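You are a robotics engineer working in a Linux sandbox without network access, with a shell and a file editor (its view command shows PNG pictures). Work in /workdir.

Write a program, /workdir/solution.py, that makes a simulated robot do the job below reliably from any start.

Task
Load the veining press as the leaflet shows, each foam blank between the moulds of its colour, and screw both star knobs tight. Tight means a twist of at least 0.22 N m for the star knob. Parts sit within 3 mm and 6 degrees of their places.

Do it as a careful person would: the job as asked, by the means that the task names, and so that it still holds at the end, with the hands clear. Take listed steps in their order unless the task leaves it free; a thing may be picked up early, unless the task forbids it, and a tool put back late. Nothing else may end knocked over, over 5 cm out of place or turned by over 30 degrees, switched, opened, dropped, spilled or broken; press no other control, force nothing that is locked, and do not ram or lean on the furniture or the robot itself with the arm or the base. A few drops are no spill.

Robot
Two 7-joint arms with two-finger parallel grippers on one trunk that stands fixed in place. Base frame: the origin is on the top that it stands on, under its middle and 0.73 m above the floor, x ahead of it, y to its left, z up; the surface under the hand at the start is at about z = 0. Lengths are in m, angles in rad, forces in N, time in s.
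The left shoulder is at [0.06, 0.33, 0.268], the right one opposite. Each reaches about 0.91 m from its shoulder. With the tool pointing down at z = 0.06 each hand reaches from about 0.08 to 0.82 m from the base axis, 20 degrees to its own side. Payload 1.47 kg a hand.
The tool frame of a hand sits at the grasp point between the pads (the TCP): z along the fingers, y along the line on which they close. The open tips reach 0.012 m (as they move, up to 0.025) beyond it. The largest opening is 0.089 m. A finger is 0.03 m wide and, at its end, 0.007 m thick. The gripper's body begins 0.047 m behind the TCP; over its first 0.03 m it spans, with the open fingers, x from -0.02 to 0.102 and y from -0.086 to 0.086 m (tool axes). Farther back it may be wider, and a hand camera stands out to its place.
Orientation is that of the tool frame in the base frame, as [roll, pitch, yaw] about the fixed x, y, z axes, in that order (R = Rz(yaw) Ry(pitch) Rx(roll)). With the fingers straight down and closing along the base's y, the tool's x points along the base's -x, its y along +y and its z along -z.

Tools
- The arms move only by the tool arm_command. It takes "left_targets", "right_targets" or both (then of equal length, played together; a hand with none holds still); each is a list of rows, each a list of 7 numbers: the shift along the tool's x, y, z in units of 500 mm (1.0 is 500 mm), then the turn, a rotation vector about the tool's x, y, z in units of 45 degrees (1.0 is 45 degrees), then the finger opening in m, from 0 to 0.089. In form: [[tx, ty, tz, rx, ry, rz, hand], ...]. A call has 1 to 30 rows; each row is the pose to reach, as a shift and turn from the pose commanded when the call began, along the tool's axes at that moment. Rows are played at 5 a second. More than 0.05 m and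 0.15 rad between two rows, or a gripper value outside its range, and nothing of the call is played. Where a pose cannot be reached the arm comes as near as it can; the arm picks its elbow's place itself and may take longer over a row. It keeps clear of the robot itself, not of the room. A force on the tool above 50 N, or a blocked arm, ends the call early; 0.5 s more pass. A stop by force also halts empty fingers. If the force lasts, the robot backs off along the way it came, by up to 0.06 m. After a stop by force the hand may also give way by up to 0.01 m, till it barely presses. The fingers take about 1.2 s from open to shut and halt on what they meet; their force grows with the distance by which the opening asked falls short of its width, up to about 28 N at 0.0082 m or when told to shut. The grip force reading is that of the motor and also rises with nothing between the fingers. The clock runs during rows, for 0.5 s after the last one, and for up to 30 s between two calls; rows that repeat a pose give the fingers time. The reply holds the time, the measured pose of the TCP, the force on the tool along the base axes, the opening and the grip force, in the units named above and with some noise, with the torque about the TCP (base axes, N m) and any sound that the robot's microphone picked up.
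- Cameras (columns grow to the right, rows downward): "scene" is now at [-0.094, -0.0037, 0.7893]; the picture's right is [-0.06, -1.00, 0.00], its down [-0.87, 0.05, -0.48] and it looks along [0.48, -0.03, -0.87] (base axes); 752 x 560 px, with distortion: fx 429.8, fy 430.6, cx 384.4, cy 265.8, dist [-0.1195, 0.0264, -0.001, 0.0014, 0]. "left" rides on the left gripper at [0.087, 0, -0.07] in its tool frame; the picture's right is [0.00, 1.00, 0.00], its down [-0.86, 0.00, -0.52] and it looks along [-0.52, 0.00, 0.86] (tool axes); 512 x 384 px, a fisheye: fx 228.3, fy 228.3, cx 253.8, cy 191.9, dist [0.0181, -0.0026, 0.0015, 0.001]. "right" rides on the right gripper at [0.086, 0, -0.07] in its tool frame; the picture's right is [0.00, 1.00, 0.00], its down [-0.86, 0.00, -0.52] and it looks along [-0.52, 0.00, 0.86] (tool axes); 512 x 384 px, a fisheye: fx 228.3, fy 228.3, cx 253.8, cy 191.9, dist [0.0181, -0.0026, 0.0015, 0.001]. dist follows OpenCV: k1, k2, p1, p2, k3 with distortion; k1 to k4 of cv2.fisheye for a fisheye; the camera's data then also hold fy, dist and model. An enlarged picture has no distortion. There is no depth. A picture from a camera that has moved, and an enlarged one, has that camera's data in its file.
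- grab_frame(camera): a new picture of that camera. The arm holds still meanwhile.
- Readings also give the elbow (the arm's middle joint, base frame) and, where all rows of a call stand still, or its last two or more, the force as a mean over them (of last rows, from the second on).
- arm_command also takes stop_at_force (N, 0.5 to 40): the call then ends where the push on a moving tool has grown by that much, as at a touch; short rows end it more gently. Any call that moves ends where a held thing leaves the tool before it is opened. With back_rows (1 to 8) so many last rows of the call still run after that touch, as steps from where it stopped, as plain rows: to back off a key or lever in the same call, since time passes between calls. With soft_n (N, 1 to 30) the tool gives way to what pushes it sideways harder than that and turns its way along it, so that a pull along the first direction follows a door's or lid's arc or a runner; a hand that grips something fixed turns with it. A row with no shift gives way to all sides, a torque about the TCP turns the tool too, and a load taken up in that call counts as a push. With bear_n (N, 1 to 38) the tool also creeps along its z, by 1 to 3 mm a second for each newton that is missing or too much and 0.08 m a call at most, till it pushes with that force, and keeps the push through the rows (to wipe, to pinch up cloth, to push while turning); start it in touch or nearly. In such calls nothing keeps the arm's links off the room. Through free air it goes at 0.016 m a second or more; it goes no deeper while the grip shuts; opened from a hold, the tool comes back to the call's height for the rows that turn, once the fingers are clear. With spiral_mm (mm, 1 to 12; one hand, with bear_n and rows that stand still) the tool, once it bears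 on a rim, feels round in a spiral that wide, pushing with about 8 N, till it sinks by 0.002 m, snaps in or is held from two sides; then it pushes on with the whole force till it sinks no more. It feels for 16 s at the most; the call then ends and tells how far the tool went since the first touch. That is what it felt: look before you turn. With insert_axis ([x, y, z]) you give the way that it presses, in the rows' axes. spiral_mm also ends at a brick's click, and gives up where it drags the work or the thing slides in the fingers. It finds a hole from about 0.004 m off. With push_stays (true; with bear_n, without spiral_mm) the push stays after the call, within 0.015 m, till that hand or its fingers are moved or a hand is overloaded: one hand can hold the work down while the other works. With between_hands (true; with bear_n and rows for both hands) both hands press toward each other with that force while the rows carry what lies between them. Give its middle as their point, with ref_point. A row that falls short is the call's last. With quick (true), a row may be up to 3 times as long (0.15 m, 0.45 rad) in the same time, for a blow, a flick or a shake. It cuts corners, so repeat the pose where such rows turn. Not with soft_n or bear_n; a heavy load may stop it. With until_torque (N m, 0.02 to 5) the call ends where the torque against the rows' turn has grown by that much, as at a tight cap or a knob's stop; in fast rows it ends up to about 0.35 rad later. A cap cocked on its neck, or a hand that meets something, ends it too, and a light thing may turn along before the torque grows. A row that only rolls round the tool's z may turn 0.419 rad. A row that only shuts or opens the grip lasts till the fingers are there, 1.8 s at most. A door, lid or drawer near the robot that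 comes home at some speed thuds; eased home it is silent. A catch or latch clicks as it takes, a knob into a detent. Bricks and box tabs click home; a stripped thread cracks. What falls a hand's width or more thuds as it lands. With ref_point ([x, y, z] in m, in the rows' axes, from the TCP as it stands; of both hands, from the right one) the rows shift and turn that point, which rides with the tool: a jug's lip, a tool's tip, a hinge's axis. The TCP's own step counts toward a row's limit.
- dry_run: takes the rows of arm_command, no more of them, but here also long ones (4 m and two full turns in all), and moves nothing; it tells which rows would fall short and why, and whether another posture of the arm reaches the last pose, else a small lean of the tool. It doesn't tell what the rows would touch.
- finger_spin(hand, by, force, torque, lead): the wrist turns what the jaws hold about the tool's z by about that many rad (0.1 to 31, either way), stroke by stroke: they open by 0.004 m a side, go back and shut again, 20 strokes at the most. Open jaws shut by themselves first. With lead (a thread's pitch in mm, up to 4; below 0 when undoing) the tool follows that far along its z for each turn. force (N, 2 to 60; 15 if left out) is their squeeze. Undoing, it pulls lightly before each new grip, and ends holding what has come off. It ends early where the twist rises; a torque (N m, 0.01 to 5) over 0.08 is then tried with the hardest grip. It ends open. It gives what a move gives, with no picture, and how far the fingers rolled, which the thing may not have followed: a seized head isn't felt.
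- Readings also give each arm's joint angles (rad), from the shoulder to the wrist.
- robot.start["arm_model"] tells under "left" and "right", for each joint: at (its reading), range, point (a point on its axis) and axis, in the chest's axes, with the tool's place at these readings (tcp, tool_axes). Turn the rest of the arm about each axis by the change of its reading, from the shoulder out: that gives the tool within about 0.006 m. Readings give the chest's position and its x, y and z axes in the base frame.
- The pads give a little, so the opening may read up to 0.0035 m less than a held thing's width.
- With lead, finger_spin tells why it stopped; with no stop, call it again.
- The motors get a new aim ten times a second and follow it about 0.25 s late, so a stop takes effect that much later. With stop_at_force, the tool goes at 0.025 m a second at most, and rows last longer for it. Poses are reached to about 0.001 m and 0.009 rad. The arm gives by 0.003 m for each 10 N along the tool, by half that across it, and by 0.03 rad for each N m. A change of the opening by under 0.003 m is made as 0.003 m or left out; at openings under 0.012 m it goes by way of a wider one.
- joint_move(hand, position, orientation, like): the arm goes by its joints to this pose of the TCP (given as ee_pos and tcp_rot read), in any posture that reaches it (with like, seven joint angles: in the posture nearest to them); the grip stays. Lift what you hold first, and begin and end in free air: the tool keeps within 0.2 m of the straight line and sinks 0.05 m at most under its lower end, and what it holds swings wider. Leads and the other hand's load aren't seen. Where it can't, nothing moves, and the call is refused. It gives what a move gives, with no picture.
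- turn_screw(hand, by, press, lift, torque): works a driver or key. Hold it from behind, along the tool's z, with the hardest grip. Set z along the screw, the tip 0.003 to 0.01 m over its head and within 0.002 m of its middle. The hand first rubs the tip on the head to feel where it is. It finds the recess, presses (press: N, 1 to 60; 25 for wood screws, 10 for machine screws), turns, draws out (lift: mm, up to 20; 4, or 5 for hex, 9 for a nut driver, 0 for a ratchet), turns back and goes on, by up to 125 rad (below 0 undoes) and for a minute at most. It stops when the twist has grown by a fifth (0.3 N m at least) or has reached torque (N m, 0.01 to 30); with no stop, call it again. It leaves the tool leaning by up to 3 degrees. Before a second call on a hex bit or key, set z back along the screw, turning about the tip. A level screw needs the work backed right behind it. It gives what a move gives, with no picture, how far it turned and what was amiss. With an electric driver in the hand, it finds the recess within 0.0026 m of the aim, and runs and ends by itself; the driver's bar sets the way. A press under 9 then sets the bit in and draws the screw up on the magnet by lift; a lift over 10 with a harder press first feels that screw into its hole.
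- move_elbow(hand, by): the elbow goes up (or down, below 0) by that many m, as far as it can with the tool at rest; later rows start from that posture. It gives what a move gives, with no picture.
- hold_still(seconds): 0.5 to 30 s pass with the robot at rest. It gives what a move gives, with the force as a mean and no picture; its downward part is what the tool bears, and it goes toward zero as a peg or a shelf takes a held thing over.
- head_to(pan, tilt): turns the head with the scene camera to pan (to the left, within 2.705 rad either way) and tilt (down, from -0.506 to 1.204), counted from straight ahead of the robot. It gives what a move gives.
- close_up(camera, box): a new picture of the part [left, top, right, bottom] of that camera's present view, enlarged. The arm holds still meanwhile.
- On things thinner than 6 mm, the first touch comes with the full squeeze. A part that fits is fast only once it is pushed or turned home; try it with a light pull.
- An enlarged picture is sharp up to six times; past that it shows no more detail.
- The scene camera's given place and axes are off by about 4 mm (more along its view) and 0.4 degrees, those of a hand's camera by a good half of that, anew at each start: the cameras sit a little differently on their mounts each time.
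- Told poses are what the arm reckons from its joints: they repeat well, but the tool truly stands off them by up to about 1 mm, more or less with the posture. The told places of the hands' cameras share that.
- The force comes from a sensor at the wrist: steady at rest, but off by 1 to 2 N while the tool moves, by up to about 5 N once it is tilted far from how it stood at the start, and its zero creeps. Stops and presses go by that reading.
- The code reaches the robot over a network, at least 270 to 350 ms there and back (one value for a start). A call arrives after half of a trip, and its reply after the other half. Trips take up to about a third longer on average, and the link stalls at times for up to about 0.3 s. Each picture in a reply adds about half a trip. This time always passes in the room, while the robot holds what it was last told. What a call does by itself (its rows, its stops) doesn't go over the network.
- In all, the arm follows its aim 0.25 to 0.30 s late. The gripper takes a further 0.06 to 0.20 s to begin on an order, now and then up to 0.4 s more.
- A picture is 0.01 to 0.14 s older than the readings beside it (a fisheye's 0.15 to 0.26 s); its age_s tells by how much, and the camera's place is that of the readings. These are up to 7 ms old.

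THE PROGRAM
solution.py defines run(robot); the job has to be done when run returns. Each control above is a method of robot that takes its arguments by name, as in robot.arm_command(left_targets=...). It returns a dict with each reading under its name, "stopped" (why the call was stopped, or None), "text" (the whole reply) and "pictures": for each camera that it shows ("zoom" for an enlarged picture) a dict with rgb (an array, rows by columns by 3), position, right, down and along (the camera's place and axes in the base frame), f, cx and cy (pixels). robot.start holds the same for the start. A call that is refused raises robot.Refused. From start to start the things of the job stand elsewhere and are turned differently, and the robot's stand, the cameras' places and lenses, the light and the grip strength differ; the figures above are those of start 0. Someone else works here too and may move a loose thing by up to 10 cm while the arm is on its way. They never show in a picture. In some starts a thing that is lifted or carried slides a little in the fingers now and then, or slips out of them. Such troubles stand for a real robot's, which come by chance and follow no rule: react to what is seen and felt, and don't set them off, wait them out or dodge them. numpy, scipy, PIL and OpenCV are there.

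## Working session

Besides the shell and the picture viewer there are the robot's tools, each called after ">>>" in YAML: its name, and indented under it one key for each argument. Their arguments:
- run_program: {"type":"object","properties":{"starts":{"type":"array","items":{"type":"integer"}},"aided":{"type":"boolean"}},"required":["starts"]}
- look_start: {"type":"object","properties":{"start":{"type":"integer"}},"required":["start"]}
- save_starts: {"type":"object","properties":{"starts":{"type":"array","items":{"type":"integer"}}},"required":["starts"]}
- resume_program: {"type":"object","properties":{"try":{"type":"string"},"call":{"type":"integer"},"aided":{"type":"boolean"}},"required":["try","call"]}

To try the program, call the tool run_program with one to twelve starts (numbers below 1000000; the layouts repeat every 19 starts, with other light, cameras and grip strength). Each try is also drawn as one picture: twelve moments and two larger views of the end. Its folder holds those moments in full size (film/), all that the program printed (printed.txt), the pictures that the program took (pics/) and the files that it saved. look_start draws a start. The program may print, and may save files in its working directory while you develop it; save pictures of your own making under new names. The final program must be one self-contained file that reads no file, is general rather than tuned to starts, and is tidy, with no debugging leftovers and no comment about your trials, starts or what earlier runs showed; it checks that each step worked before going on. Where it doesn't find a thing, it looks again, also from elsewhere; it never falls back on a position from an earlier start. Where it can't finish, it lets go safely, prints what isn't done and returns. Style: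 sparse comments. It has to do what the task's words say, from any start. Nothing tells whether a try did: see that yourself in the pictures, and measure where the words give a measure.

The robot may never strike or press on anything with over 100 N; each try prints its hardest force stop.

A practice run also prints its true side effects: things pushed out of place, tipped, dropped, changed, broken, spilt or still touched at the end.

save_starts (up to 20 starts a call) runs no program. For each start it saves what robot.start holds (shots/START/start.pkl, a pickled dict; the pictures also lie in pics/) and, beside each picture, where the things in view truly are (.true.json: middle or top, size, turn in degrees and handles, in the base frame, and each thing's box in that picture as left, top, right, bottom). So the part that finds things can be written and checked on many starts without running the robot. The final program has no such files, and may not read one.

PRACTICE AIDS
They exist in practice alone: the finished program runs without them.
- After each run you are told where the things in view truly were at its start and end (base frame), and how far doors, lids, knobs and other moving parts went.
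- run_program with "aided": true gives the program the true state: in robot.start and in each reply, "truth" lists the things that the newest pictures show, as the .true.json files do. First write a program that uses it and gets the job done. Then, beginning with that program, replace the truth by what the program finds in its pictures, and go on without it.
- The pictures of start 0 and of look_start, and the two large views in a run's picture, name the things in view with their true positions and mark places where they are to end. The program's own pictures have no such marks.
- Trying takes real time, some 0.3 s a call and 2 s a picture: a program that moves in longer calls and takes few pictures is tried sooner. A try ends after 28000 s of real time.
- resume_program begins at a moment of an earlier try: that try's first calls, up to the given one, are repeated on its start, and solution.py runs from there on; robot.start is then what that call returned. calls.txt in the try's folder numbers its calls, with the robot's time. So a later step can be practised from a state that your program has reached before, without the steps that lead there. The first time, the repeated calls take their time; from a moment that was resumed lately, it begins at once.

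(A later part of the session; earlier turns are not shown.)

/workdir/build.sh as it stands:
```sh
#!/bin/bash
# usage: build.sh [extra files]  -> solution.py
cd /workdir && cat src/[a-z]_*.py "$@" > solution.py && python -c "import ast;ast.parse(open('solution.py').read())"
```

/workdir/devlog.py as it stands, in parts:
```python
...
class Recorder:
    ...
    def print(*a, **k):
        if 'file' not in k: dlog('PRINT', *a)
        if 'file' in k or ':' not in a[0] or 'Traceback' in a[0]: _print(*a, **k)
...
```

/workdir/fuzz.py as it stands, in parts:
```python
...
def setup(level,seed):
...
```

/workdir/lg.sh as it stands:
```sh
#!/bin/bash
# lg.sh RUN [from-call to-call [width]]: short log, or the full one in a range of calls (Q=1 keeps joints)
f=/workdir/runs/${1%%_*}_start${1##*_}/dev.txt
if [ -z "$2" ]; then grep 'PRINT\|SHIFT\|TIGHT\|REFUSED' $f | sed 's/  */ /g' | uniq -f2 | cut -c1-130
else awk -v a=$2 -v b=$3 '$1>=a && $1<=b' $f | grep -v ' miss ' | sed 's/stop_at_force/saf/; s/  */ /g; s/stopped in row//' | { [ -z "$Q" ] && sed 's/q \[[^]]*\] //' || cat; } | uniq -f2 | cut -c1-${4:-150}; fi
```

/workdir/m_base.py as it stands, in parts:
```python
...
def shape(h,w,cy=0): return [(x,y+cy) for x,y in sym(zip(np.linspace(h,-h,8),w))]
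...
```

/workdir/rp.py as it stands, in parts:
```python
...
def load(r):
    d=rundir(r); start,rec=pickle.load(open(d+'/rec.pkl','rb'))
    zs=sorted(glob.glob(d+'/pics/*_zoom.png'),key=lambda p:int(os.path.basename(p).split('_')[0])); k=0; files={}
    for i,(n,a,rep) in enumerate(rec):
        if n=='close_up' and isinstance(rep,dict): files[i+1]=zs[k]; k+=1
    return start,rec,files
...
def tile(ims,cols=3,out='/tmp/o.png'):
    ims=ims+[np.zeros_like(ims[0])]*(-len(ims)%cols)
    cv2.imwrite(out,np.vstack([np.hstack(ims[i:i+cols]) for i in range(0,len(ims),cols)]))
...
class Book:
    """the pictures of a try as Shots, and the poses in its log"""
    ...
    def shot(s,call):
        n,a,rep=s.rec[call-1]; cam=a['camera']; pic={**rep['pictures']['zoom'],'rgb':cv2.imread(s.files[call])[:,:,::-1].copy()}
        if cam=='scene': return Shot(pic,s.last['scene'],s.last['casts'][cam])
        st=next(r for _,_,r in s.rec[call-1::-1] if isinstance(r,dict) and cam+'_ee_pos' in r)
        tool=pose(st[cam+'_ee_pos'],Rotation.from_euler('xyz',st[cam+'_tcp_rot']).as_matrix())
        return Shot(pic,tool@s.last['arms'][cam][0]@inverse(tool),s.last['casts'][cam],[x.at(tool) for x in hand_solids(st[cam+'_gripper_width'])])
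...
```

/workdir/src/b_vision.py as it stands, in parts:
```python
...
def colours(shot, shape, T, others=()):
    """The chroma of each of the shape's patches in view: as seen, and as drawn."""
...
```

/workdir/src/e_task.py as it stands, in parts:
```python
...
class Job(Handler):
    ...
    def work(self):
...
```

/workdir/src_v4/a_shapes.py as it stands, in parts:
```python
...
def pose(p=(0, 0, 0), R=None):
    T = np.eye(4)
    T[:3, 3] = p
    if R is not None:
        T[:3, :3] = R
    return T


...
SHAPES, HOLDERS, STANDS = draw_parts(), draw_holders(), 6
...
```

>>> run_program:
  starts: [91,92,93,94,95,96,97,98,99,100,101,102]

```text
start 91: the program ran to its end; ended at 955 s after 462 calls; force stops 0; side effects: none; picture: runs/036_start91/film.png
truly, at the start (base frame, m): lower leaf mould middle [0.289, 0.405, 0.015], turned -90.0 degrees; leaf blank middle [0.289, 0.24, 0.017], turned -90.0 degrees; upper leaf mould middle [0.289, 0.32, 0.016], turned -90.0 degrees; stop sleeve middle [0.196, -0.232, 0.008], turned -89.0 degrees; thick washer middle [0.289, -0.205, 0.017], turned -90.0 degrees; lower petal mould middle [0.375, 0.406, 0.015], turned -172.0 degrees; petal blank middle [0.389, 0.24, 0.017], turned -90.0 degrees; upper petal mould middle [0.389, 0.32, 0.016], turned -90.0 degrees; stop sleeve middle [0.236, -0.132, 0.022], turned -137.0 degrees; thick washer middle [0.389, -0.205, 0.017], turned -90.0 degrees; press bar middle [0.486, -0.061, 0.02], turned 86.0 degrees; star knob middle [0.3, -0.265, 0.016], turned -112.0 degrees; star knob middle [0.39, -0.281, 0.016], turned -130.0 degrees; press project board middle [0.374, 0.05, 0.009], turned -90.0 degrees; press base middle [0.334, 0.05, 0.046],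 turned -90.0 degrees; press leaflet middle [0.647, 0.014, 0.133], turned -89.0 degrees
truly, at the end (base frame, m): lower leaf mould middle [0.335, 0.085, 0.027], turned -90.0 degrees; leaf blank middle [0.335, 0.085, 0.03], turned -90.0 degrees; upper leaf mould middle [0.336, 0.085, 0.04], turned -90.0 degrees; stop sleeve middle [0.333, -0.047, 0.034], turned 61.0 degrees; thick washer middle [0.333, -0.047, 0.065], turned 168.0 degrees; lower petal mould middle [0.333, 0.01, 0.027], turned -90.0 degrees; petal blank middle [0.334, 0.01, 0.03], turned -90.0 degrees; upper petal mould middle [0.333, 0.009, 0.04], turned -90.0 degrees; stop sleeve middle [0.334, 0.143, 0.034], turned -103.0 degrees; thick washer middle [0.335, 0.143, 0.065], turned -92.0 degrees; press bar middle [0.333, 0.047, 0.056], turned 89.0 degrees; star knob middle [0.333, -0.047, 0.077], turned -111.0 degrees; star knob middle [0.334, 0.143, 0.077], turned -121.0 degrees
The press is loaded and both knobs are tight.
calls 462 time 954.8 cpu 42

start 92: the program ran to its end; ended at 792 s after 405 calls; force stops 0; side effects: none; picture: runs/036_start92/film.png
truly, at the start (base frame, m): lower leaf mould middle [0.289, 0.355, 0.015], turned -90.0 degrees; leaf blank middle [0.289, 0.19, 0.017], turned -90.0 degrees; upper leaf mould middle [0.289, 0.27, 0.016], turned -90.0 degrees; stop sleeve middle [0.426, -0.008, 0.022], turned -17.0 degrees; thick washer middle [0.289, -0.255, 0.017], turned -90.0 degrees; lower petal mould middle [0.389, 0.355, 0.015], turned -90.0 degrees; petal blank middle [0.389, 0.19, 0.017], turned -90.0 degrees; upper petal mould middle [0.413, 0.263, 0.016], turned -50.0 degrees; stop sleeve middle [0.424, -0.206, 0.022], turned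 141.0 degrees; thick washer middle [0.389, -0.255, 0.017], turned -90.0 degrees; press bar middle [0.479, 0.0, 0.022], turned -90.0 degrees; star knob middle [0.289, -0.34, 0.016], turned -90.0 degrees; star knob middle [0.389, -0.34, 0.016], turned -90.0 degrees; press base middle [0.334, 0.0, 0.046], turned -90.0 degrees; press project board middle [0.374, 0.0, 0.009], turned -90.0 degrees; press leaflet middle [0.639, 0.0, 0.133], turned -90.0 degrees
truly, at the end (base frame, m): lower leaf mould middle [0.335, 0.037, 0.027], turned -90.0 degrees; leaf blank middle [0.336, 0.038, 0.03], turned -90.0 degrees; upper leaf mould middle [0.336, 0.038, 0.04], turned -90.0 degrees; stop sleeve middle [0.333, -0.094, 0.034], turned -113.0 degrees; thick washer middle [0.333, -0.094, 0.065], turned 174.0 degrees; lower petal mould middle [0.334, -0.036, 0.027], turned -90.0 degrees; petal blank middle [0.334, -0.037, 0.03], turned -89.0 degrees; upper petal mould middle [0.333, -0.037, 0.04], turned -90.0 degrees; stop sleeve middle [0.335, 0.096, 0.034], turned 168.0 degrees; thick washer middle [0.335, 0.095, 0.065], turned -159.0 degrees; press bar middle [0.334, 0.0, 0.056], turned 89.0 degrees; star knob middle [0.334, -0.095, 0.077], turned -175.0 degrees; star knob middle [0.334, 0.095, 0.077], turned -52.0 degrees
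The press is loaded and both knobs are tight.
calls 405 time 791.4 cpu 30

start 93: the program ran to its end; ended at 885 s after 430 calls; force stops 0; side effects: none; picture: runs/036_start93/film.png
truly, at the start (base frame, m): lower leaf mould middle [0.289, 0.305, 0.015], turned -90.0 degrees; leaf blank middle [0.289, 0.14, 0.017], turned -90.0 degrees; upper leaf mould middle [0.289, 0.22, 0.016], turned -90.0 degrees; stop sleeve middle [0.262, -0.092, 0.022], turned -177.0 degrees; thick washer middle [0.289, -0.305, 0.017], turned -90.0 degrees; lower petal mould middle [0.399, 0.303, 0.015], turned -109.0 degrees; petal blank middle [0.389, 0.14, 0.017], turned -90.0 degrees; upper petal mould middle [0.389, 0.22, 0.016], turned -90.0 degrees; stop sleeve middle [0.469, -0.207, 0.022], turned -32.0 degrees; thick washer middle [0.389, -0.305, 0.017], turned -90.0 degrees; press bar middle [0.479, -0.05, 0.022], turned -90.0 degrees; star knob middle [0.297, -0.407, 0.016], turned -91.0 degrees; star knob middle [0.389, -0.39, 0.016], turned -90.0 degrees; press base middle [0.334, -0.05, 0.046], turned -90.0 degrees; press project board middle [0.374, -0.05, 0.009], turned -90.0 degrees; press leaflet middle [0.639, -0.05, 0.133], turned -90.0 degrees
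truly, at the end (base frame, m): lower leaf mould middle [0.335, -0.013, 0.027], turned -91.0 degrees; leaf blank middle [0.335, -0.012, 0.03], turned -92.0 degrees; upper leaf mould middle [0.335, -0.014, 0.04], turned -91.0 degrees; stop sleeve middle [0.335, -0.144, 0.034], turned 113.0 degrees; thick washer middle [0.335, -0.144, 0.065], turned 52.0 degrees; lower petal mould middle [0.335, -0.087, 0.027], turned -90.0 degrees; petal blank middle [0.335, -0.088, 0.03], turned -90.0 degrees; upper petal mould middle [0.335, -0.088, 0.04], turned -90.0 degrees; stop sleeve middle [0.335, 0.046, 0.034], turned 158.0 degrees; thick washer middle [0.336, 0.045, 0.065], turned -10.0 degrees; press bar middle [0.335, -0.049, 0.056], turned -90.0 degrees; star knob middle [0.335, -0.145, 0.077], turned 121.0 degrees; star knob middle [0.335, 0.045, 0.077], turned -63.0 degrees
The press is loaded and both knobs are tight.
calls 430 time 884.5 cpu 34

start 94: the program ran to its end; ended at 716 s after 404 calls; force stops 0; side effects: none; picture: runs/036_start94/film.png
truly, at the start (base frame, m): lower leaf mould middle [0.289, 0.355, 0.015], turned -90.0 degrees; leaf blank middle [0.289, 0.19, 0.017], turned -90.0 degrees; upper leaf mould middle [0.289, 0.27, 0.016], turned -90.0 degrees; stop sleeve middle [0.445, -0.179, 0.022], turned 167.0 degrees; thick washer middle [0.289, -0.255, 0.017], turned -90.0 degrees; lower petal mould middle [0.389, 0.355, 0.015], turned -90.0 degrees; petal blank middle [0.389, 0.19, 0.017], turned -90.0 degrees; upper petal mould middle [0.389, 0.27, 0.016], turned -90.0 degrees; stop sleeve middle [0.491, -0.181, 0.022], turned 55.0 degrees; thick washer middle [0.389, -0.255, 0.017], turned -90.0 degrees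; press bar middle [0.463, 0.29, 0.012], turned -92.0 degrees; star knob middle [0.274, -0.33, 0.016], turned -124.0 degrees; star knob middle [0.389, -0.34, 0.016], turned -90.0 degrees; press leaflet middle [0.644, 0.063, 0.133], turned -89.0 degrees; press base middle [0.334, 0.0, 0.046], turned -90.0 degrees; press project board middle [0.374, 0.0, 0.009], turned -90.0 degrees
truly, at the end (base frame, m): lower leaf mould middle [0.332, 0.042, 0.027], turned -90.0 degrees; leaf blank middle [0.333, 0.043, 0.03], turned -90.0 degrees; upper leaf mould middle [0.332, 0.042, 0.04], turned -89.0 degrees; stop sleeve middle [0.332, 0.099, 0.034], turned 57.0 degrees; thick washer middle [0.334, -0.09, 0.065], turned 130.0 degrees; lower petal mould middle [0.334, -0.033, 0.027], turned -90.0 degrees; petal blank middle [0.334, -0.032, 0.03], turned -90.0 degrees; upper petal mould middle [0.334, -0.033, 0.04], turned -90.0 degrees; stop sleeve middle [0.334, -0.091, 0.034], turned 4.0 degrees; thick washer middle [0.332, 0.099, 0.065], turned 99.0 degrees; press bar middle [0.333, 0.004, 0.056], turned 90.0 degrees; star knob middle [0.287, -0.333, 0.019], turned -113.0 degrees; star knob middle [0.334, -0.09, 0.085], turned 30.0 degrees
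Gave up screwing a knob
calls 404 time 716.1 cpu 71

start 95: the program ran to its end; ended at 90 s after 45 calls; force stops 0; side effects: none; picture: runs/036_start95/film.png
truly, at the start (base frame, m): lower leaf mould middle [0.301, 0.334, 0.015], turned 72.0 degrees; leaf blank middle [0.289, 0.19, 0.017], turned -90.0 degrees; upper leaf mould middle [0.284, 0.252, 0.016], turned -69.0 degrees; stop sleeve middle [0.231, 0.102, 0.022], turned -166.0 degrees; thick washer middle [0.289, -0.255, 0.017], turned -90.0 degrees; lower petal mould middle [0.389, 0.355, 0.015], turned -90.0 degrees; petal blank middle [0.389, 0.19, 0.017], turned -90.0 degrees; upper petal mould middle [0.389, 0.27, 0.016], turned -90.0 degrees; stop sleeve middle [0.196, 0.034, 0.016], turned 8.0 degrees; thick washer middle [0.389, -0.255, 0.017], turned -90.0 degrees; press bar middle [0.482, -0.086, 0.021], turned -91.0 degrees; star knob middle [0.272, -0.322, 0.016], turned 60.0 degrees; star knob middle [0.381, -0.332, 0.016], turned 61.0 degrees; press base middle [0.334, 0.0, 0.046], turned -90.0 degrees; press project board middle [0.374, 0.0, 0.009], turned -90.0 degrees; press leaflet middle [0.644, -0.055, 0.133], turned -90.0 degrees
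truly, at the end (base frame, m): lower leaf mould middle [0.301, 0.334, 0.015], turned 72.0 degrees; leaf blank middle [0.289, 0.19, 0.017], turned -90.0 degrees; upper leaf mould middle [0.284, 0.252, 0.016], turned -69.0 degrees; stop sleeve middle [0.231, 0.102, 0.022], turned -166.0 degrees; thick washer middle [0.289, -0.255, 0.017], turned -90.0 degrees; lower petal mould middle [0.389, 0.355, 0.015], turned -90.0 degrees; petal blank middle [0.389, 0.19, 0.017], turned -90.0 degrees; upper petal mould middle [0.389, 0.27, 0.016], turned -90.0 degrees; stop sleeve middle [0.196, 0.034, 0.016], turned 8.0 degrees; thick washer middle [0.389, -0.255, 0.017], turned -90.0 degrees; press bar middle [0.482, -0.086, 0.021], turned -91.0 degrees; star knob middle [0.272, -0.322, 0.016], turned 60.0 degrees; star knob middle [0.381, -0.332, 0.016], turned 61.0 degrees
Gave up finding the press
calls 45 time 89.8 cpu 40

start 96: the program ran to its end; ended at 825 s after 425 calls; force stops 0; side effects: none; picture: runs/036_start96/film.png
truly, at the start (base frame, m): lower leaf mould middle [0.289, 0.355, 0.015], turned -90.0 degrees; leaf blank middle [0.289, 0.19, 0.017], turned -90.0 degrees; upper leaf mould middle [0.275, 0.281, 0.016], turned -13.0 degrees; stop sleeve middle [0.248, -0.288, 0.022], turned -133.0 degrees; thick washer middle [0.289, -0.255, 0.017], turned -90.0 degrees; lower petal mould middle [0.389, 0.355, 0.015], turned -90.0 degrees; petal blank middle [0.389, 0.19, 0.017], turned -90.0 degrees; upper petal mould middle [0.389, 0.27, 0.016], turned -90.0 degrees; stop sleeve middle [0.472, -0.138, 0.022], turned 176.0 degrees; thick washer middle [0.389, -0.255, 0.017], turned -90.0 degrees; press bar middle [0.479,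 0.0, 0.022], turned -90.0 degrees; star knob middle [0.289, -0.34, 0.016], turned -90.0 degrees; star knob middle [0.389, -0.34, 0.016], turned -90.0 degrees; press base middle [0.334, 0.0, 0.046], turned -90.0 degrees; press project board middle [0.374, 0.0, 0.009], turned -90.0 degrees; press leaflet middle [0.639, 0.0, 0.133], turned -90.0 degrees
truly, at the end (base frame, m): lower leaf mould middle [0.335, 0.037, 0.027], turned -90.0 degrees; leaf blank middle [0.335, 0.038, 0.03], turned -90.0 degrees; upper leaf mould middle [0.336, 0.038, 0.04], turned -90.0 degrees; stop sleeve middle [0.335, -0.095, 0.034], turned -98.0 degrees; thick washer middle [0.335, -0.095, 0.065], turned 158.0 degrees; lower petal mould middle [0.335, -0.037, 0.027], turned -90.0 degrees; petal blank middle [0.336, -0.038, 0.03], turned -90.0 degrees; upper petal mould middle [0.335, -0.036, 0.041], turned -90.0 degrees; stop sleeve middle [0.335, 0.095, 0.034], turned -98.0 degrees; thick washer middle [0.335, 0.095, 0.065], turned -9.0 degrees; press bar middle [0.335, -0.001, 0.056], turned 90.0 degrees; star knob middle [0.335, -0.095, 0.077], turned -170.0 degrees; star knob middle [0.335, 0.095, 0.077], turned -59.0 degrees
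The press is loaded and both knobs are tight.
calls 425 time 824.4 cpu 35

start 97: the program ran to its end; ended at 832 s after 419 calls; force stops 0; side effects: none; picture: runs/036_start97/film.png
truly, at the start (base frame, m): lower leaf mould middle [0.246, 0.319, 0.015], turned -104.0 degrees; leaf blank middle [0.239, 0.14, 0.017], turned -90.0 degrees; upper leaf mould middle [0.239, 0.22, 0.016], turned -90.0 degrees; stop sleeve middle [0.211, -0.467, 0.016], turned 100.0 degrees; thick washer middle [0.239, -0.305, 0.017], turned -90.0 degrees; lower petal mould middle [0.349, 0.314, 0.015], turned -132.0 degrees; petal blank middle [0.339, 0.14, 0.017], turned -90.0 degrees; upper petal mould middle [0.339, 0.22, 0.016], turned -90.0 degrees; stop sleeve middle [0.185, -0.341, 0.022], turned -150.0 degrees; thick washer middle [0.339, -0.305, 0.017], turned -90.0 degrees; press bar middle [0.413, -0.229, 0.017], turned -104.0 degrees; star knob middle [0.239, -0.39, 0.016], turned -90.0 degrees; star knob middle [0.332, -0.397, 0.016], turned 169.0 degrees; press leaflet middle [0.592, -0.089, 0.133], turned -90.0 degrees; press project board middle [0.324, -0.05, 0.009], turned -90.0 degrees; press base middle [0.284, -0.05, 0.046], turned -90.0 degrees
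truly, at the end (base frame, m): lower leaf mould middle [0.285, -0.013, 0.027], turned -90.0 degrees; leaf blank middle [0.286, -0.014, 0.03], turned -90.0 degrees; upper leaf mould middle [0.285, -0.013, 0.041], turned -90.0 degrees; stop sleeve middle [0.285, 0.044, 0.034], turned 173.0 degrees; thick washer middle [0.284, -0.146, 0.065], turned -42.0 degrees; lower petal mould middle [0.285, -0.088, 0.027], turned -90.0 degrees; petal blank middle [0.284, -0.089, 0.03], turned -92.0 degrees; upper petal mould middle [0.285, -0.089, 0.041], turned -90.0 degrees; stop sleeve middle [0.284, -0.145, 0.034], turned 145.0 degrees; thick washer middle [0.285, 0.044, 0.065], turned 109.0 degrees; press bar middle [0.284, -0.051, 0.056], turned 90.0 degrees; star knob middle [0.284, -0.146, 0.077], turned 7.0 degrees; star knob middle [0.285, 0.044, 0.077], turned 125.0 degrees
The press is loaded and both knobs are tight.
calls 419 time 831.4 cpu 42

start 98: the program ran to its end; ended at 829 s after 429 calls; force stops 0; side effects: none; picture: runs/036_start98/film.png
truly, at the start (base frame, m): lower leaf mould middle [0.289, 0.255, 0.015], turned -90.0 degrees; leaf blank middle [0.289, 0.09, 0.017], turned -90.0 degrees; upper leaf mould middle [0.289, 0.17, 0.016], turned -90.0 degrees; stop sleeve middle [0.488, -0.292, 0.022], turned 18.0 degrees; thick washer middle [0.289, -0.355, 0.017], turned -90.0 degrees; lower petal mould middle [0.379, 0.268, 0.015], turned 14.0 degrees; petal blank middle [0.389, 0.09, 0.017], turned -90.0 degrees; upper petal mould middle [0.371, 0.151, 0.016], turned -4.0 degrees; stop sleeve middle [0.485, -0.414, 0.022], turned -170.0 degrees; thick washer middle [0.389, -0.355, 0.017], turned -90.0 degrees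; press bar middle [0.459, -0.022, 0.022], turned -91.0 degrees; star knob middle [0.289, -0.44, 0.016], turned -90.0 degrees; star knob middle [0.389, -0.44, 0.016], turned -90.0 degrees; press leaflet middle [0.639, -0.1, 0.133], turned -90.0 degrees; press project board middle [0.374, -0.1, 0.009], turned -90.0 degrees; press base middle [0.334, -0.1, 0.046], turned -90.0 degrees
truly, at the end (base frame, m): lower leaf mould middle [0.332, -0.062, 0.027], turned -91.0 degrees; leaf blank middle [0.331, -0.063, 0.03], turned -90.0 degrees; upper leaf mould middle [0.332, -0.062, 0.04], turned -90.0 degrees; stop sleeve middle [0.33, -0.194, 0.034], turned -116.0 degrees; thick washer middle [0.329, -0.194, 0.065], turned 126.0 degrees; lower petal mould middle [0.33, -0.137, 0.027], turned -91.0 degrees; petal blank middle [0.33, -0.135, 0.03], turned -91.0 degrees; upper petal mould middle [0.33, -0.138, 0.04], turned -91.0 degrees; stop sleeve middle [0.332, -0.004, 0.034], turned -156.0 degrees; thick washer middle [0.332, -0.005, 0.065], turned -151.0 degrees; press bar middle [0.331, -0.099, 0.056], turned 89.0 degrees; star knob middle [0.33, -0.194, 0.077], turned 126.0 degrees; star knob middle [0.332, -0.004, 0.077], turned 55.0 degrees
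The press is loaded and both knobs are tight.
calls 429 time 829.1 cpu 38

start 99: the program ran to its end; ended at 863 s after 428 calls; force stops 0; side effects: none; picture: runs/036_start99/film.png
truly, at the start (base frame, m): lower leaf mould middle [0.224, 0.458, 0.015], turned 149.0 degrees; leaf blank middle [0.239, 0.29, 0.017], turned -90.0 degrees; upper leaf mould middle [0.239, 0.37, 0.016], turned -90.0 degrees; stop sleeve middle [0.368, 0.013, 0.022], turned 103.0 degrees; thick washer middle [0.239, -0.155, 0.017], turned -90.0 degrees; lower petal mould middle [0.339, 0.455, 0.015], turned -90.0 degrees; petal blank middle [0.339, 0.29, 0.017], turned -90.0 degrees; upper petal mould middle [0.353, 0.37, 0.016], turned 130.0 degrees; stop sleeve middle [0.208, -0.196, 0.022], turned -169.0 degrees; thick washer middle [0.339, -0.155, 0.017], turned -90.0 degrees; press bar middle [0.429, 0.1, 0.022], turned -90.0 degrees; star knob middle [0.239, -0.24, 0.016], turned -90.0 degrees; star knob middle [0.356, -0.241, 0.016], turned -19.0 degrees; press leaflet middle [0.589, 0.1, 0.133], turned -90.0 degrees; press project board middle [0.324, 0.1, 0.009], turned -90.0 degrees; press base middle [0.284, 0.1, 0.046], turned -90.0 degrees
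truly, at the end (base frame, m): lower leaf mould middle [0.283, 0.139, 0.027], turned -90.0 degrees; leaf blank middle [0.283, 0.14, 0.03], turned -90.0 degrees; upper leaf mould middle [0.283, 0.14, 0.041], turned -90.0 degrees; stop sleeve middle [0.283, 0.196, 0.034], turned -159.0 degrees; thick washer middle [0.282, 0.006, 0.065], turned 96.0 degrees; lower petal mould middle [0.283, 0.064, 0.027], turned -90.0 degrees; petal blank middle [0.283, 0.064, 0.03], turned -90.0 degrees; upper petal mould middle [0.284, 0.063, 0.04], turned -90.0 degrees; stop sleeve middle [0.282, 0.006, 0.034], turned 8.0 degrees; thick washer middle [0.283, 0.197, 0.065], turned 21.0 degrees; press bar middle [0.283, 0.101, 0.056], turned -90.0 degrees; star knob middle [0.282, 0.006, 0.077], turned 59.0 degrees; star knob middle [0.283, 0.196, 0.077], turned 179.0 degrees
The press is loaded and both knobs are tight.
calls 428 time 863.0 cpu 39

start 100: the program ran to its end; ended at 823 s after 419 calls; force stops 0; side effects: none; picture: runs/036_start100/film.png
truly, at the start (base frame, m): lower leaf mould middle [0.239, 0.405, 0.015], turned -90.0 degrees; leaf blank middle [0.239, 0.24, 0.017], turned -90.0 degrees; upper leaf mould middle [0.239, 0.32, 0.016], turned -90.0 degrees; stop sleeve middle [0.389, -0.262, 0.022], turned -160.0 degrees; thick washer middle [0.239, -0.205, 0.017], turned -90.0 degrees; lower petal mould middle [0.339, 0.405, 0.015], turned -90.0 degrees; petal blank middle [0.339, 0.24, 0.017], turned -90.0 degrees; upper petal mould middle [0.355, 0.322, 0.016], turned 134.0 degrees; stop sleeve middle [0.197, -0.037, 0.022], turned -162.0 degrees; thick washer middle [0.339, -0.205, 0.017], turned -90.0 degrees; press bar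 middle [0.418, 0.013, 0.022], turned 81.0 degrees; star knob middle [0.239, -0.29, 0.016], turned -90.0 degrees; star knob middle [0.339, -0.29, 0.016], turned -90.0 degrees; press leaflet middle [0.596, 0.033, 0.133], turned -89.0 degrees; press project board middle [0.324, 0.05, 0.009], turned -90.0 degrees; press base middle [0.284, 0.05, 0.046], turned -90.0 degrees
truly, at the end (base frame, m): lower leaf mould middle [0.285, 0.087, 0.027], turned -90.0 degrees; leaf blank middle [0.285, 0.087, 0.03], turned -90.0 degrees; upper leaf mould middle [0.285, 0.088, 0.04], turned -91.0 degrees; stop sleeve middle [0.283, -0.045, 0.034], turned -160.0 degrees; thick washer middle [0.283, -0.044, 0.065], turned -81.0 degrees; lower petal mould middle [0.284, 0.014, 0.027], turned -91.0 degrees; petal blank middle [0.285, 0.014, 0.03], turned -91.0 degrees; upper petal mould middle [0.284, 0.014, 0.04], turned -90.0 degrees; stop sleeve middle [0.286, 0.146, 0.034], turned -134.0 degrees; thick washer middle [0.286, 0.145, 0.065], turned -171.0 degrees; press bar middle [0.285, 0.05, 0.056], turned 89.0 degrees; star knob middle [0.283, -0.044, 0.077], turned -58.0 degrees; star knob middle [0.286, 0.146, 0.077], turned -176.0 degrees
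The press is loaded and both knobs are tight.
calls 419 time 823.0 cpu 33

start 101: the program ran to its end; ended at 817 s after 415 calls; force stops 0; side effects: none; picture: runs/036_start101/film.png
truly, at the start (base frame, m): lower leaf mould middle [0.289, 0.455, 0.015], turned -90.0 degrees; leaf blank middle [0.289, 0.29, 0.017], turned -90.0 degrees; upper leaf mould middle [0.294, 0.379, 0.016], turned -23.0 degrees; stop sleeve middle [0.353, -0.13, 0.022], turned 79.0 degrees; thick washer middle [0.289, -0.155, 0.017], turned -90.0 degrees; lower petal mould middle [0.408, 0.447, 0.015], turned 17.0 degrees; petal blank middle [0.389, 0.29, 0.017], turned -90.0 degrees; upper petal mould middle [0.389, 0.37, 0.016], turned -90.0 degrees; stop sleeve middle [0.23, 0.206, 0.022], turned -150.0 degrees; thick washer middle [0.389, -0.155, 0.017], turned -90.0 degrees; press bar middle [0.223, 0.009, 0.012], turned -84.0 degrees; star knob middle [0.289, -0.24, 0.016], turned -90.0 degrees; star knob middle [0.389, -0.24, 0.016], turned -90.0 degrees; press base middle [0.334, 0.1, 0.046], turned -90.0 degrees; press project board middle [0.374, 0.1, 0.009], turned -90.0 degrees; press leaflet middle [0.639, 0.1, 0.133], turned -90.0 degrees
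truly, at the end (base frame, m): lower leaf mould middle [0.333, 0.136, 0.027], turned -90.0 degrees; leaf blank middle [0.333, 0.136, 0.03], turned -91.0 degrees; upper leaf mould middle [0.333, 0.137, 0.041], turned -90.0 degrees; stop sleeve middle [0.334, 0.195, 0.034], turned -69.0 degrees; thick washer middle [0.333, 0.004, 0.065], turned -98.0 degrees; lower petal mould middle [0.334, 0.063, 0.027], turned -90.0 degrees; petal blank middle [0.335, 0.063, 0.03], turned -90.0 degrees; upper petal mould middle [0.334, 0.064, 0.041], turned -90.0 degrees; stop sleeve middle [0.333, 0.004, 0.034], turned 178.0 degrees; thick washer middle [0.334, 0.194, 0.065], turned -23.0 degrees; press bar middle [0.333, 0.099, 0.056], turned 90.0 degrees; star knob middle [0.333, 0.005, 0.077], turned -115.0 degrees; star knob middle [0.333, 0.195, 0.077], turned -55.0 degrees
The press is loaded and both knobs are tight.
calls 415 time 817.3 cpu 33

start 102: the program ran to its end; ended at 980 s after 491 calls; force stops 0; side effects: none; picture: runs/036_start102/film.png
truly, at the start (base frame, m): lower leaf mould middle [0.289, 0.355, 0.015], turned -90.0 degrees; leaf blank middle [0.289, 0.19, 0.017], turned -90.0 degrees; upper leaf mould middle [0.271, 0.265, 0.016], turned 167.0 degrees; stop sleeve middle [0.256, -0.413, 0.016], turned 107.0 degrees; thick washer middle [0.289, -0.255, 0.017], turned -90.0 degrees; lower petal mould middle [0.389, 0.355, 0.015], turned -90.0 degrees; petal blank middle [0.389, 0.19, 0.017], turned -90.0 degrees; upper petal mould middle [0.403, 0.267, 0.016], turned -63.0 degrees; stop sleeve middle [0.438, -0.148, 0.022], turned 172.0 degrees; thick washer middle [0.389, -0.255, 0.017], turned -90.0 degrees; press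 bar middle [0.479, 0.0, 0.022], turned -90.0 degrees; star knob middle [0.289, -0.34, 0.016], turned -90.0 degrees; star knob middle [0.389, -0.34, 0.016], turned -90.0 degrees; press leaflet middle [0.639, 0.0, 0.133], turned -90.0 degrees; press project board middle [0.374, 0.0, 0.009], turned -90.0 degrees; press base middle [0.334, 0.0, 0.046], turned -90.0 degrees
truly, at the end (base frame, m): lower leaf mould middle [0.332, 0.039, 0.027], turned -91.0 degrees; leaf blank middle [0.331, 0.04, 0.03], turned -90.0 degrees; upper leaf mould middle [0.333, 0.038, 0.04], turned -89.0 degrees; stop sleeve middle [0.33, -0.094, 0.034], turned 170.0 degrees; thick washer middle [0.33, -0.093, 0.065], turned -99.0 degrees; lower petal mould middle [0.33, -0.036, 0.027], turned -91.0 degrees; petal blank middle [0.33, -0.037, 0.03], turned -93.0 degrees; upper petal mould middle [0.33, -0.037, 0.04], turned -91.0 degrees; stop sleeve middle [0.334, 0.097, 0.034], turned 110.0 degrees; thick washer middle [0.334, 0.096, 0.065], turned -129.0 degrees; press bar middle [0.331, 0.001, 0.056], turned 89.0 degrees; star knob middle [0.33, -0.094, 0.077], turned 117.0 degrees; star knob middle [0.333, 0.096, 0.077], turned 0.0 degrees
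The press is loaded and both knobs are tight.
calls 491 time 980.1 cpu 66
```

```bash
cd /workdir; ./lg.sh 036_95; ./lg.sh 036_95 1 45 150 | grep -v " \. \|MARK\|veins" | cut -d' ' -f2,4- | head -12; echo; ./lg.sh 036_94 | cut -d' ' -f2,4-; grep "knob" runs/036_start94/dev.txt | grep -v "PRINT\|MARK\|gather" | sed 's/  */ /g' | cut -d' ' -f2,4- | cut -c1-120 | head -24
```

```text
 11 23.1 PRINT finding the press: the press base has moved
 44 86.2 PRINT Gave up finding the press
 45 89.8 PRINT Not done: placing the lower leaf mould, placing the lower petal mould, placing the leaf blank, placing the petal bl
6 gather missing []
11 PRINT finding the press: the press base has moved
17 gather missing []
22 PRINT finding the press: the press base has moved
28 gather missing []
33 PRINT finding the press: the press base has moved
39 gather missing []
44 PRINT finding the press: the press base has moved
44 PRINT Gave up finding the press
45 PRINT Not done: placing the lower leaf mould, placing the lower petal mould, placing the leaf blank, placing the petal blank, placing the upp

183 PRINT placing the sleeve: the fingers missed the sleeve
191 SHIFT audit 6
195 PRINT placing the sleeve: the sleeve is not where it was
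202 SHIFT audit 6
335 PRINT placing the knob: the knob slipped out
368 SHIFT audit 13
372 PRINT screwing a knob: a knob does not show on its stud
403 PRINT Gave up screwing a knob
404 PRINT Not done: tightening a knob, tightening a knob
30 thing knob [ 274.14 -331.47 6.01] r[ 0. -0. 450.53]
30 thing knob [ 389.22 -341.51 6.01] r[0. 0. 0.]
310 inspect knob True [ 388.43 -339.18 6.01] r[ 0. -0. 4.09]
314 picked knob right cost 0.01 lean 0.0 open 0.0485 hold [ 0.23 0.43 31.59] r[3140. 1.43 -0. ]
325 SEAT knob [-1.96 0.61 -0.33] r[ 1.09 1.61 12.44]
331 inspect knob True [ 274.74 -331.67 6. ] r[ 0. -0. 456.62]
340 scrutinize knob 0.78 [ 279.93 -331.17 12.06] r[ -96.04 702.31 -467.03]
340 scrutinize knob 0.77 [ 279.94 -331.28 12.18] r[262.84 661.09 537.34]
340 scrutinize knob 0.78 [ 279.93 -331.16 12.03] r[ -95.86 702.24 -466.88]
340 scrutinize knob 0.79 [ 279.94 -331.17 12.05] r[ -95.96 701.81 -466.91]
340 scrutinize knob 0.0 False
340 scrutinize knob 0.0 False
340 scrutinize knob 0.0 False
340 scrutinize knob 0.0 False
344 scrutinize knob 0.9 [328.95 91.93 83.5 ] r[ 0.77 12.31 4.57]
344 scrutinize knob 0.9 [328.95 91.94 83.51] r[ 1.07 12.21 4.81]
344 scrutinize knob 0.81 [327.48 91.42 85.88] r[ -21.95 -11.18 -3136.64]
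348 scrutinize knob 0.0 False
350 scrutinize knob 0.0 False
350 cross knob 0.88 0.9 [334.68 93.35 75.01] r[ 1.53 -6.4 -3135.11]
350 inspect knob True [334.68 93.35 75.01] r[ 1.53 -6.4 -3135.11]
353 inspect knob True [334.68 93.35 75.01] r[ 1.53 -6.4 -3135.11]
357 picked knob left cost 0.87 lean 0.0 open 0.0485 hold [ 0.21 0.37 31.19] r[-1564.76 -2721.95 1.08]
368 SEAT knob [ 0.1 -0.45 -0.72] r[-3.54 -0.35 -7.5 ]
```

```bash
cd /workdir && ./lg.sh 036_94 326 380 130 | grep -v "veins\|MARK\|scrutin\| base " | cut -d' ' -f2,4- | sed -n '1,14p' | cut -c1-120; ./lg.sh 036_95 7 11 130 | cut -d' ' -f2,4-; cat > t.py <<'EOF'
from rp import *
ims=[]
for r,cs in (('036_95',(4,8,11)),('036_94',(325,340,344,353,368,372))):
    _,_,f=load(r)
    for c in cs:
        if c not in f: c=min(f,key=lambda k:abs(k-c))
        im=cv2.imread(f[c]); im=cv2.resize(im,(400,400*im.shape[0]//im.shape[1]),interpolation=cv2.INTER_AREA); im=cv2.copyMakeBorder(im,0,400-im.shape[0],0,0,0); cv2.putText(im,f'{r} {c}',(4,18),0,0.6,(0,255,255),2); ims.append(im)
tile(ims,3)
EOF
./build.sh; python t.py
```

```text
326 . joint r [ 370. -421.5 300.4] F [0.4, 0.0, -0.1] Mz -0.01 w 0.0408 0.0 
327 . joint l [361.8 44.9 248.5] F [0.8, -0.2, 0.0] Mz 0.0 w 0.0308 0.1 
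328 . joint l [ 273.8 -329.4 136.9] F [1.1, -0.3, -0.2] Mz -0.02 w 0.0308 0.1 
329 . arm_c l 1 [ 274.2 -329. 136.7] F [1.2, -0.5, 0.0] Mz -0.01 w 0.0488 0.0 
330 gather missing []
331 inspect knob True [ 274.74 -331.67 6. ] r[ 0. -0. 456.62]
332 . arm_c l 1 [ 274.9 -331.8 120. ] F [1.2, -0.1, -0.3] Mz -0.02 w 0.0488 0.0 
333 . arm_c l 20 {'saf': 5} [ 274.4 -331.6 36.9] F [1.2, -0.5, -0.1] Mz -0.01 w 0.0488 0.1 
334 . arm_c l 1 [ 274.3 -331.6 37. ] F [1.2, -0.2, 0.4] Mz -0.02 w 0.0335 28.4 
335 . arm_c l 7 [ 275.1 -331.5 109.2] F [1.2, -0.3, 0.2] Mz -0.02 w 0.0227 0.1  5 (left hand): the held thing left the t
335 PRINT placing the knob: the knob slipped out
336 . arm_c l 2 [ 275.1 -331.3 137.1] F [1.3, -0.4, -0.1] Mz -0.02 w 0.0227 0.1 
337 . joint l [362.9 44. 249.1] F [1.0, -0.2, 0.0] Mz 0.0 w 0.0227 0.1 
338 . joint l [370. 418.8 299.6] F [1.1, -0.2, -0.1] Mz -0.02 w 0.0227 0.0 
9 . joint l [369.8 432.9 299.7] F [0.0, -0.1, 0.1] Mz 0.0 w 0.0888 0.2 
10 . joint r [273.4 29.1 205.6] F [0.0, 0.3, -0.1] Mz -0.01 w 0.0888 0.2 
11 PRINT finding the press: the press base has moved
11 MARK regroup 
```

View /tmp/o.png

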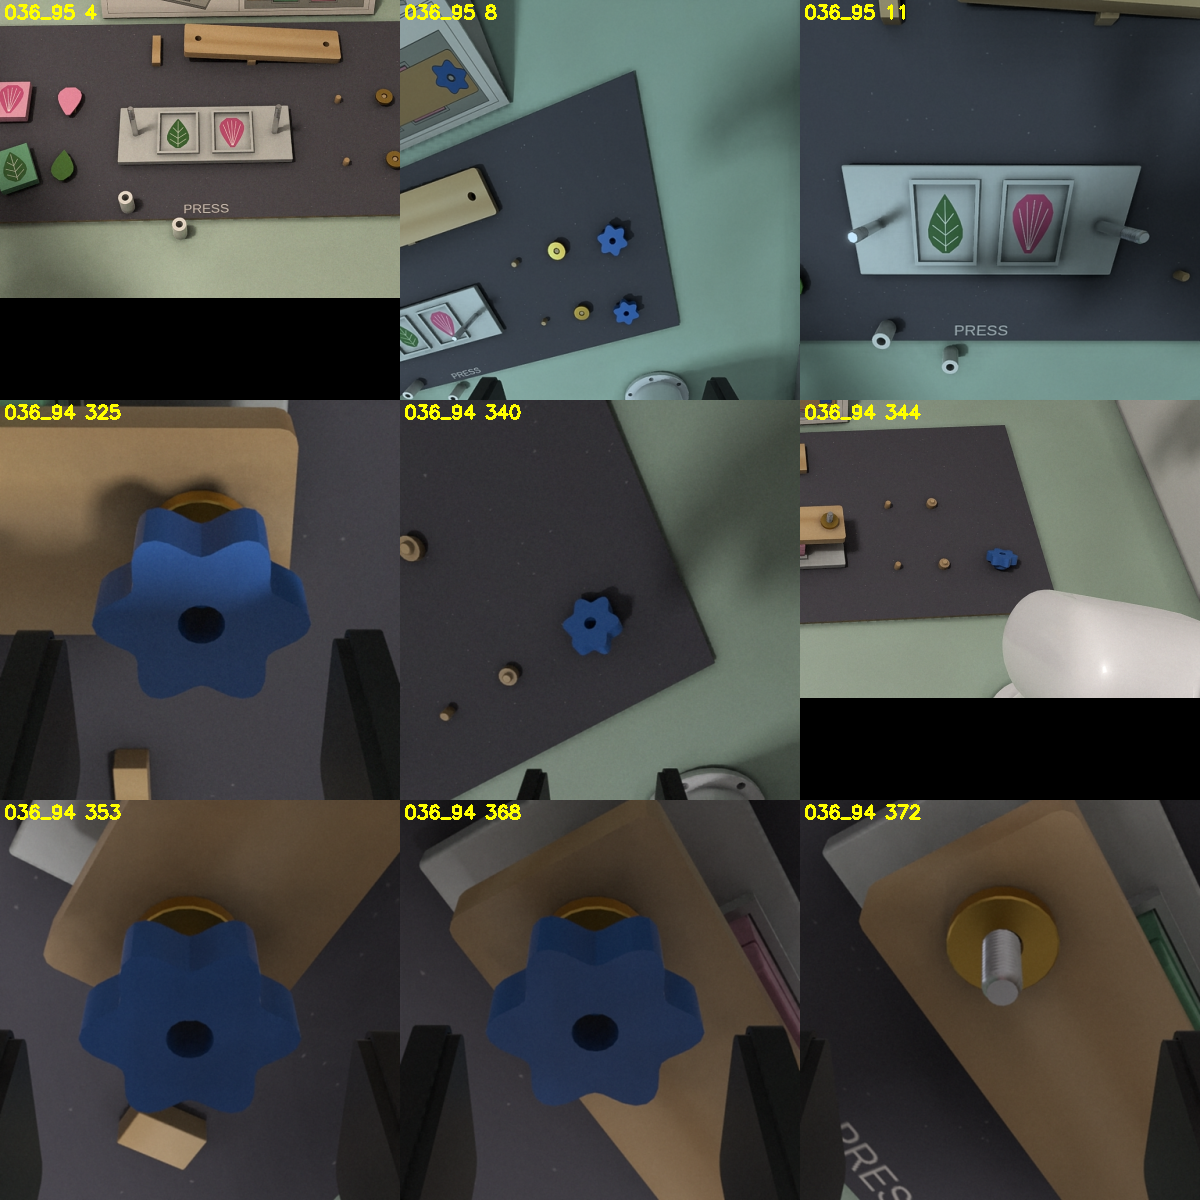

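```bash
cd /workdir && sed -n 14,50p src/b_vision.py; grep -h " casts " runs/0[123]*/dev.txt | grep -o "array(\[[^]]*\])" | tr -d 'array([]),' | awk '{r=sqrt($1*$1+$2*$2); print int(r*20)/20}' | sort -n | uniq -c | tr '\n' ';'; cat > t.py <<'EOF'
from rp import *
b=Book('036_95'); s=b.shot(11); T=pose((.334,0,.006)); print(colours(s,SHAPES['base'],T), s.cast)
EOF
python t.py; export OMP_NUM_THREADS=1; cat > t.py <<'EOF'
from fuzz import *
import tv
sim,job,notes,out=setup(2,16); print(notes)
job.rig.relocate_base=lambda:None
try: job.work()
except Trouble as t: print('FAIL',t)
print(out)
EOF
python t.py | uniq -c | cut -c1-300
```

```text
        self.told = pose(picture['position'], u @ v)
        self.camera = self.told if correction is None else correction @ self.told
        self.f, self.centre = picture['f'], np.array([picture['cx'], picture['cy']])
        self.cast, self.blockers = np.array(cast), list(blockers)
        self.blurs = {}

    @property
    def eye(self):
        return self.camera[:3, 3]

    def project(self, points):
        local = (points - self.eye) @ self.camera[:3, :3]
        return self.f * local[..., :2] / np.maximum(local[..., 2:], 1e-3) + self.centre

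    def pixel(self, point):
        return max((point - self.eye) @ self.camera[:3, 2], 0.01) / self.f

    def ground(self, uv, z):
        uv = np.asarray(uv, float)
        ray = np.concatenate([(uv - self.centre) / self.f, np.ones(uv.shape[:-1] + (1,))], -1) @ self.camera[:3, :3].T
        return self.eye + ray * (z - self.eye[2]) / np.minimum(ray[..., 2:], -1e-3)

    def inside(self, uv, border=3):
        return ((uv > border) & (uv < self.size - 1 - border)).all(-1)

    def sees_top(self, T):
        view = carry(inverse(T), self.eye)
        return view[2] > 0.4 * norm(view)

    def blurred(self, level):
        if level not in self.blurs:
            image = cv2.GaussianBlur(self.rgb, (0, 0), 0.8 * level)
            self.blurs[level] = image, float(np.median(norm(image[::4, level:] - image[::4, :-level])))
        return self.blurs[level]

    def chroma(self, rgb):
        light = np.log(rgb + 2)
    149 0;     98 0.05;     25 0.1;      1 0.15;[(array([-0.15,  0.04]), array([ 0.03, -0.07])), (array([-0.53, -0.36]), array([-0.37, -0.68])), (array([0.59, 0.37]), array([0.85, 0.3 ]))] [0. 0.]
      1 ['lower leaf mould[316. 334.]u1', 'washer[ 193. -256.]u-1']
     18 placing the washer: a pose is out of reach
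      1 FAIL placing the washer
      1 ['llmL', 'lpmL', 'lbL', 'pbL', 'ulmL', 'upmL', 'sR', 'sR', 'bL', 'wR']
```

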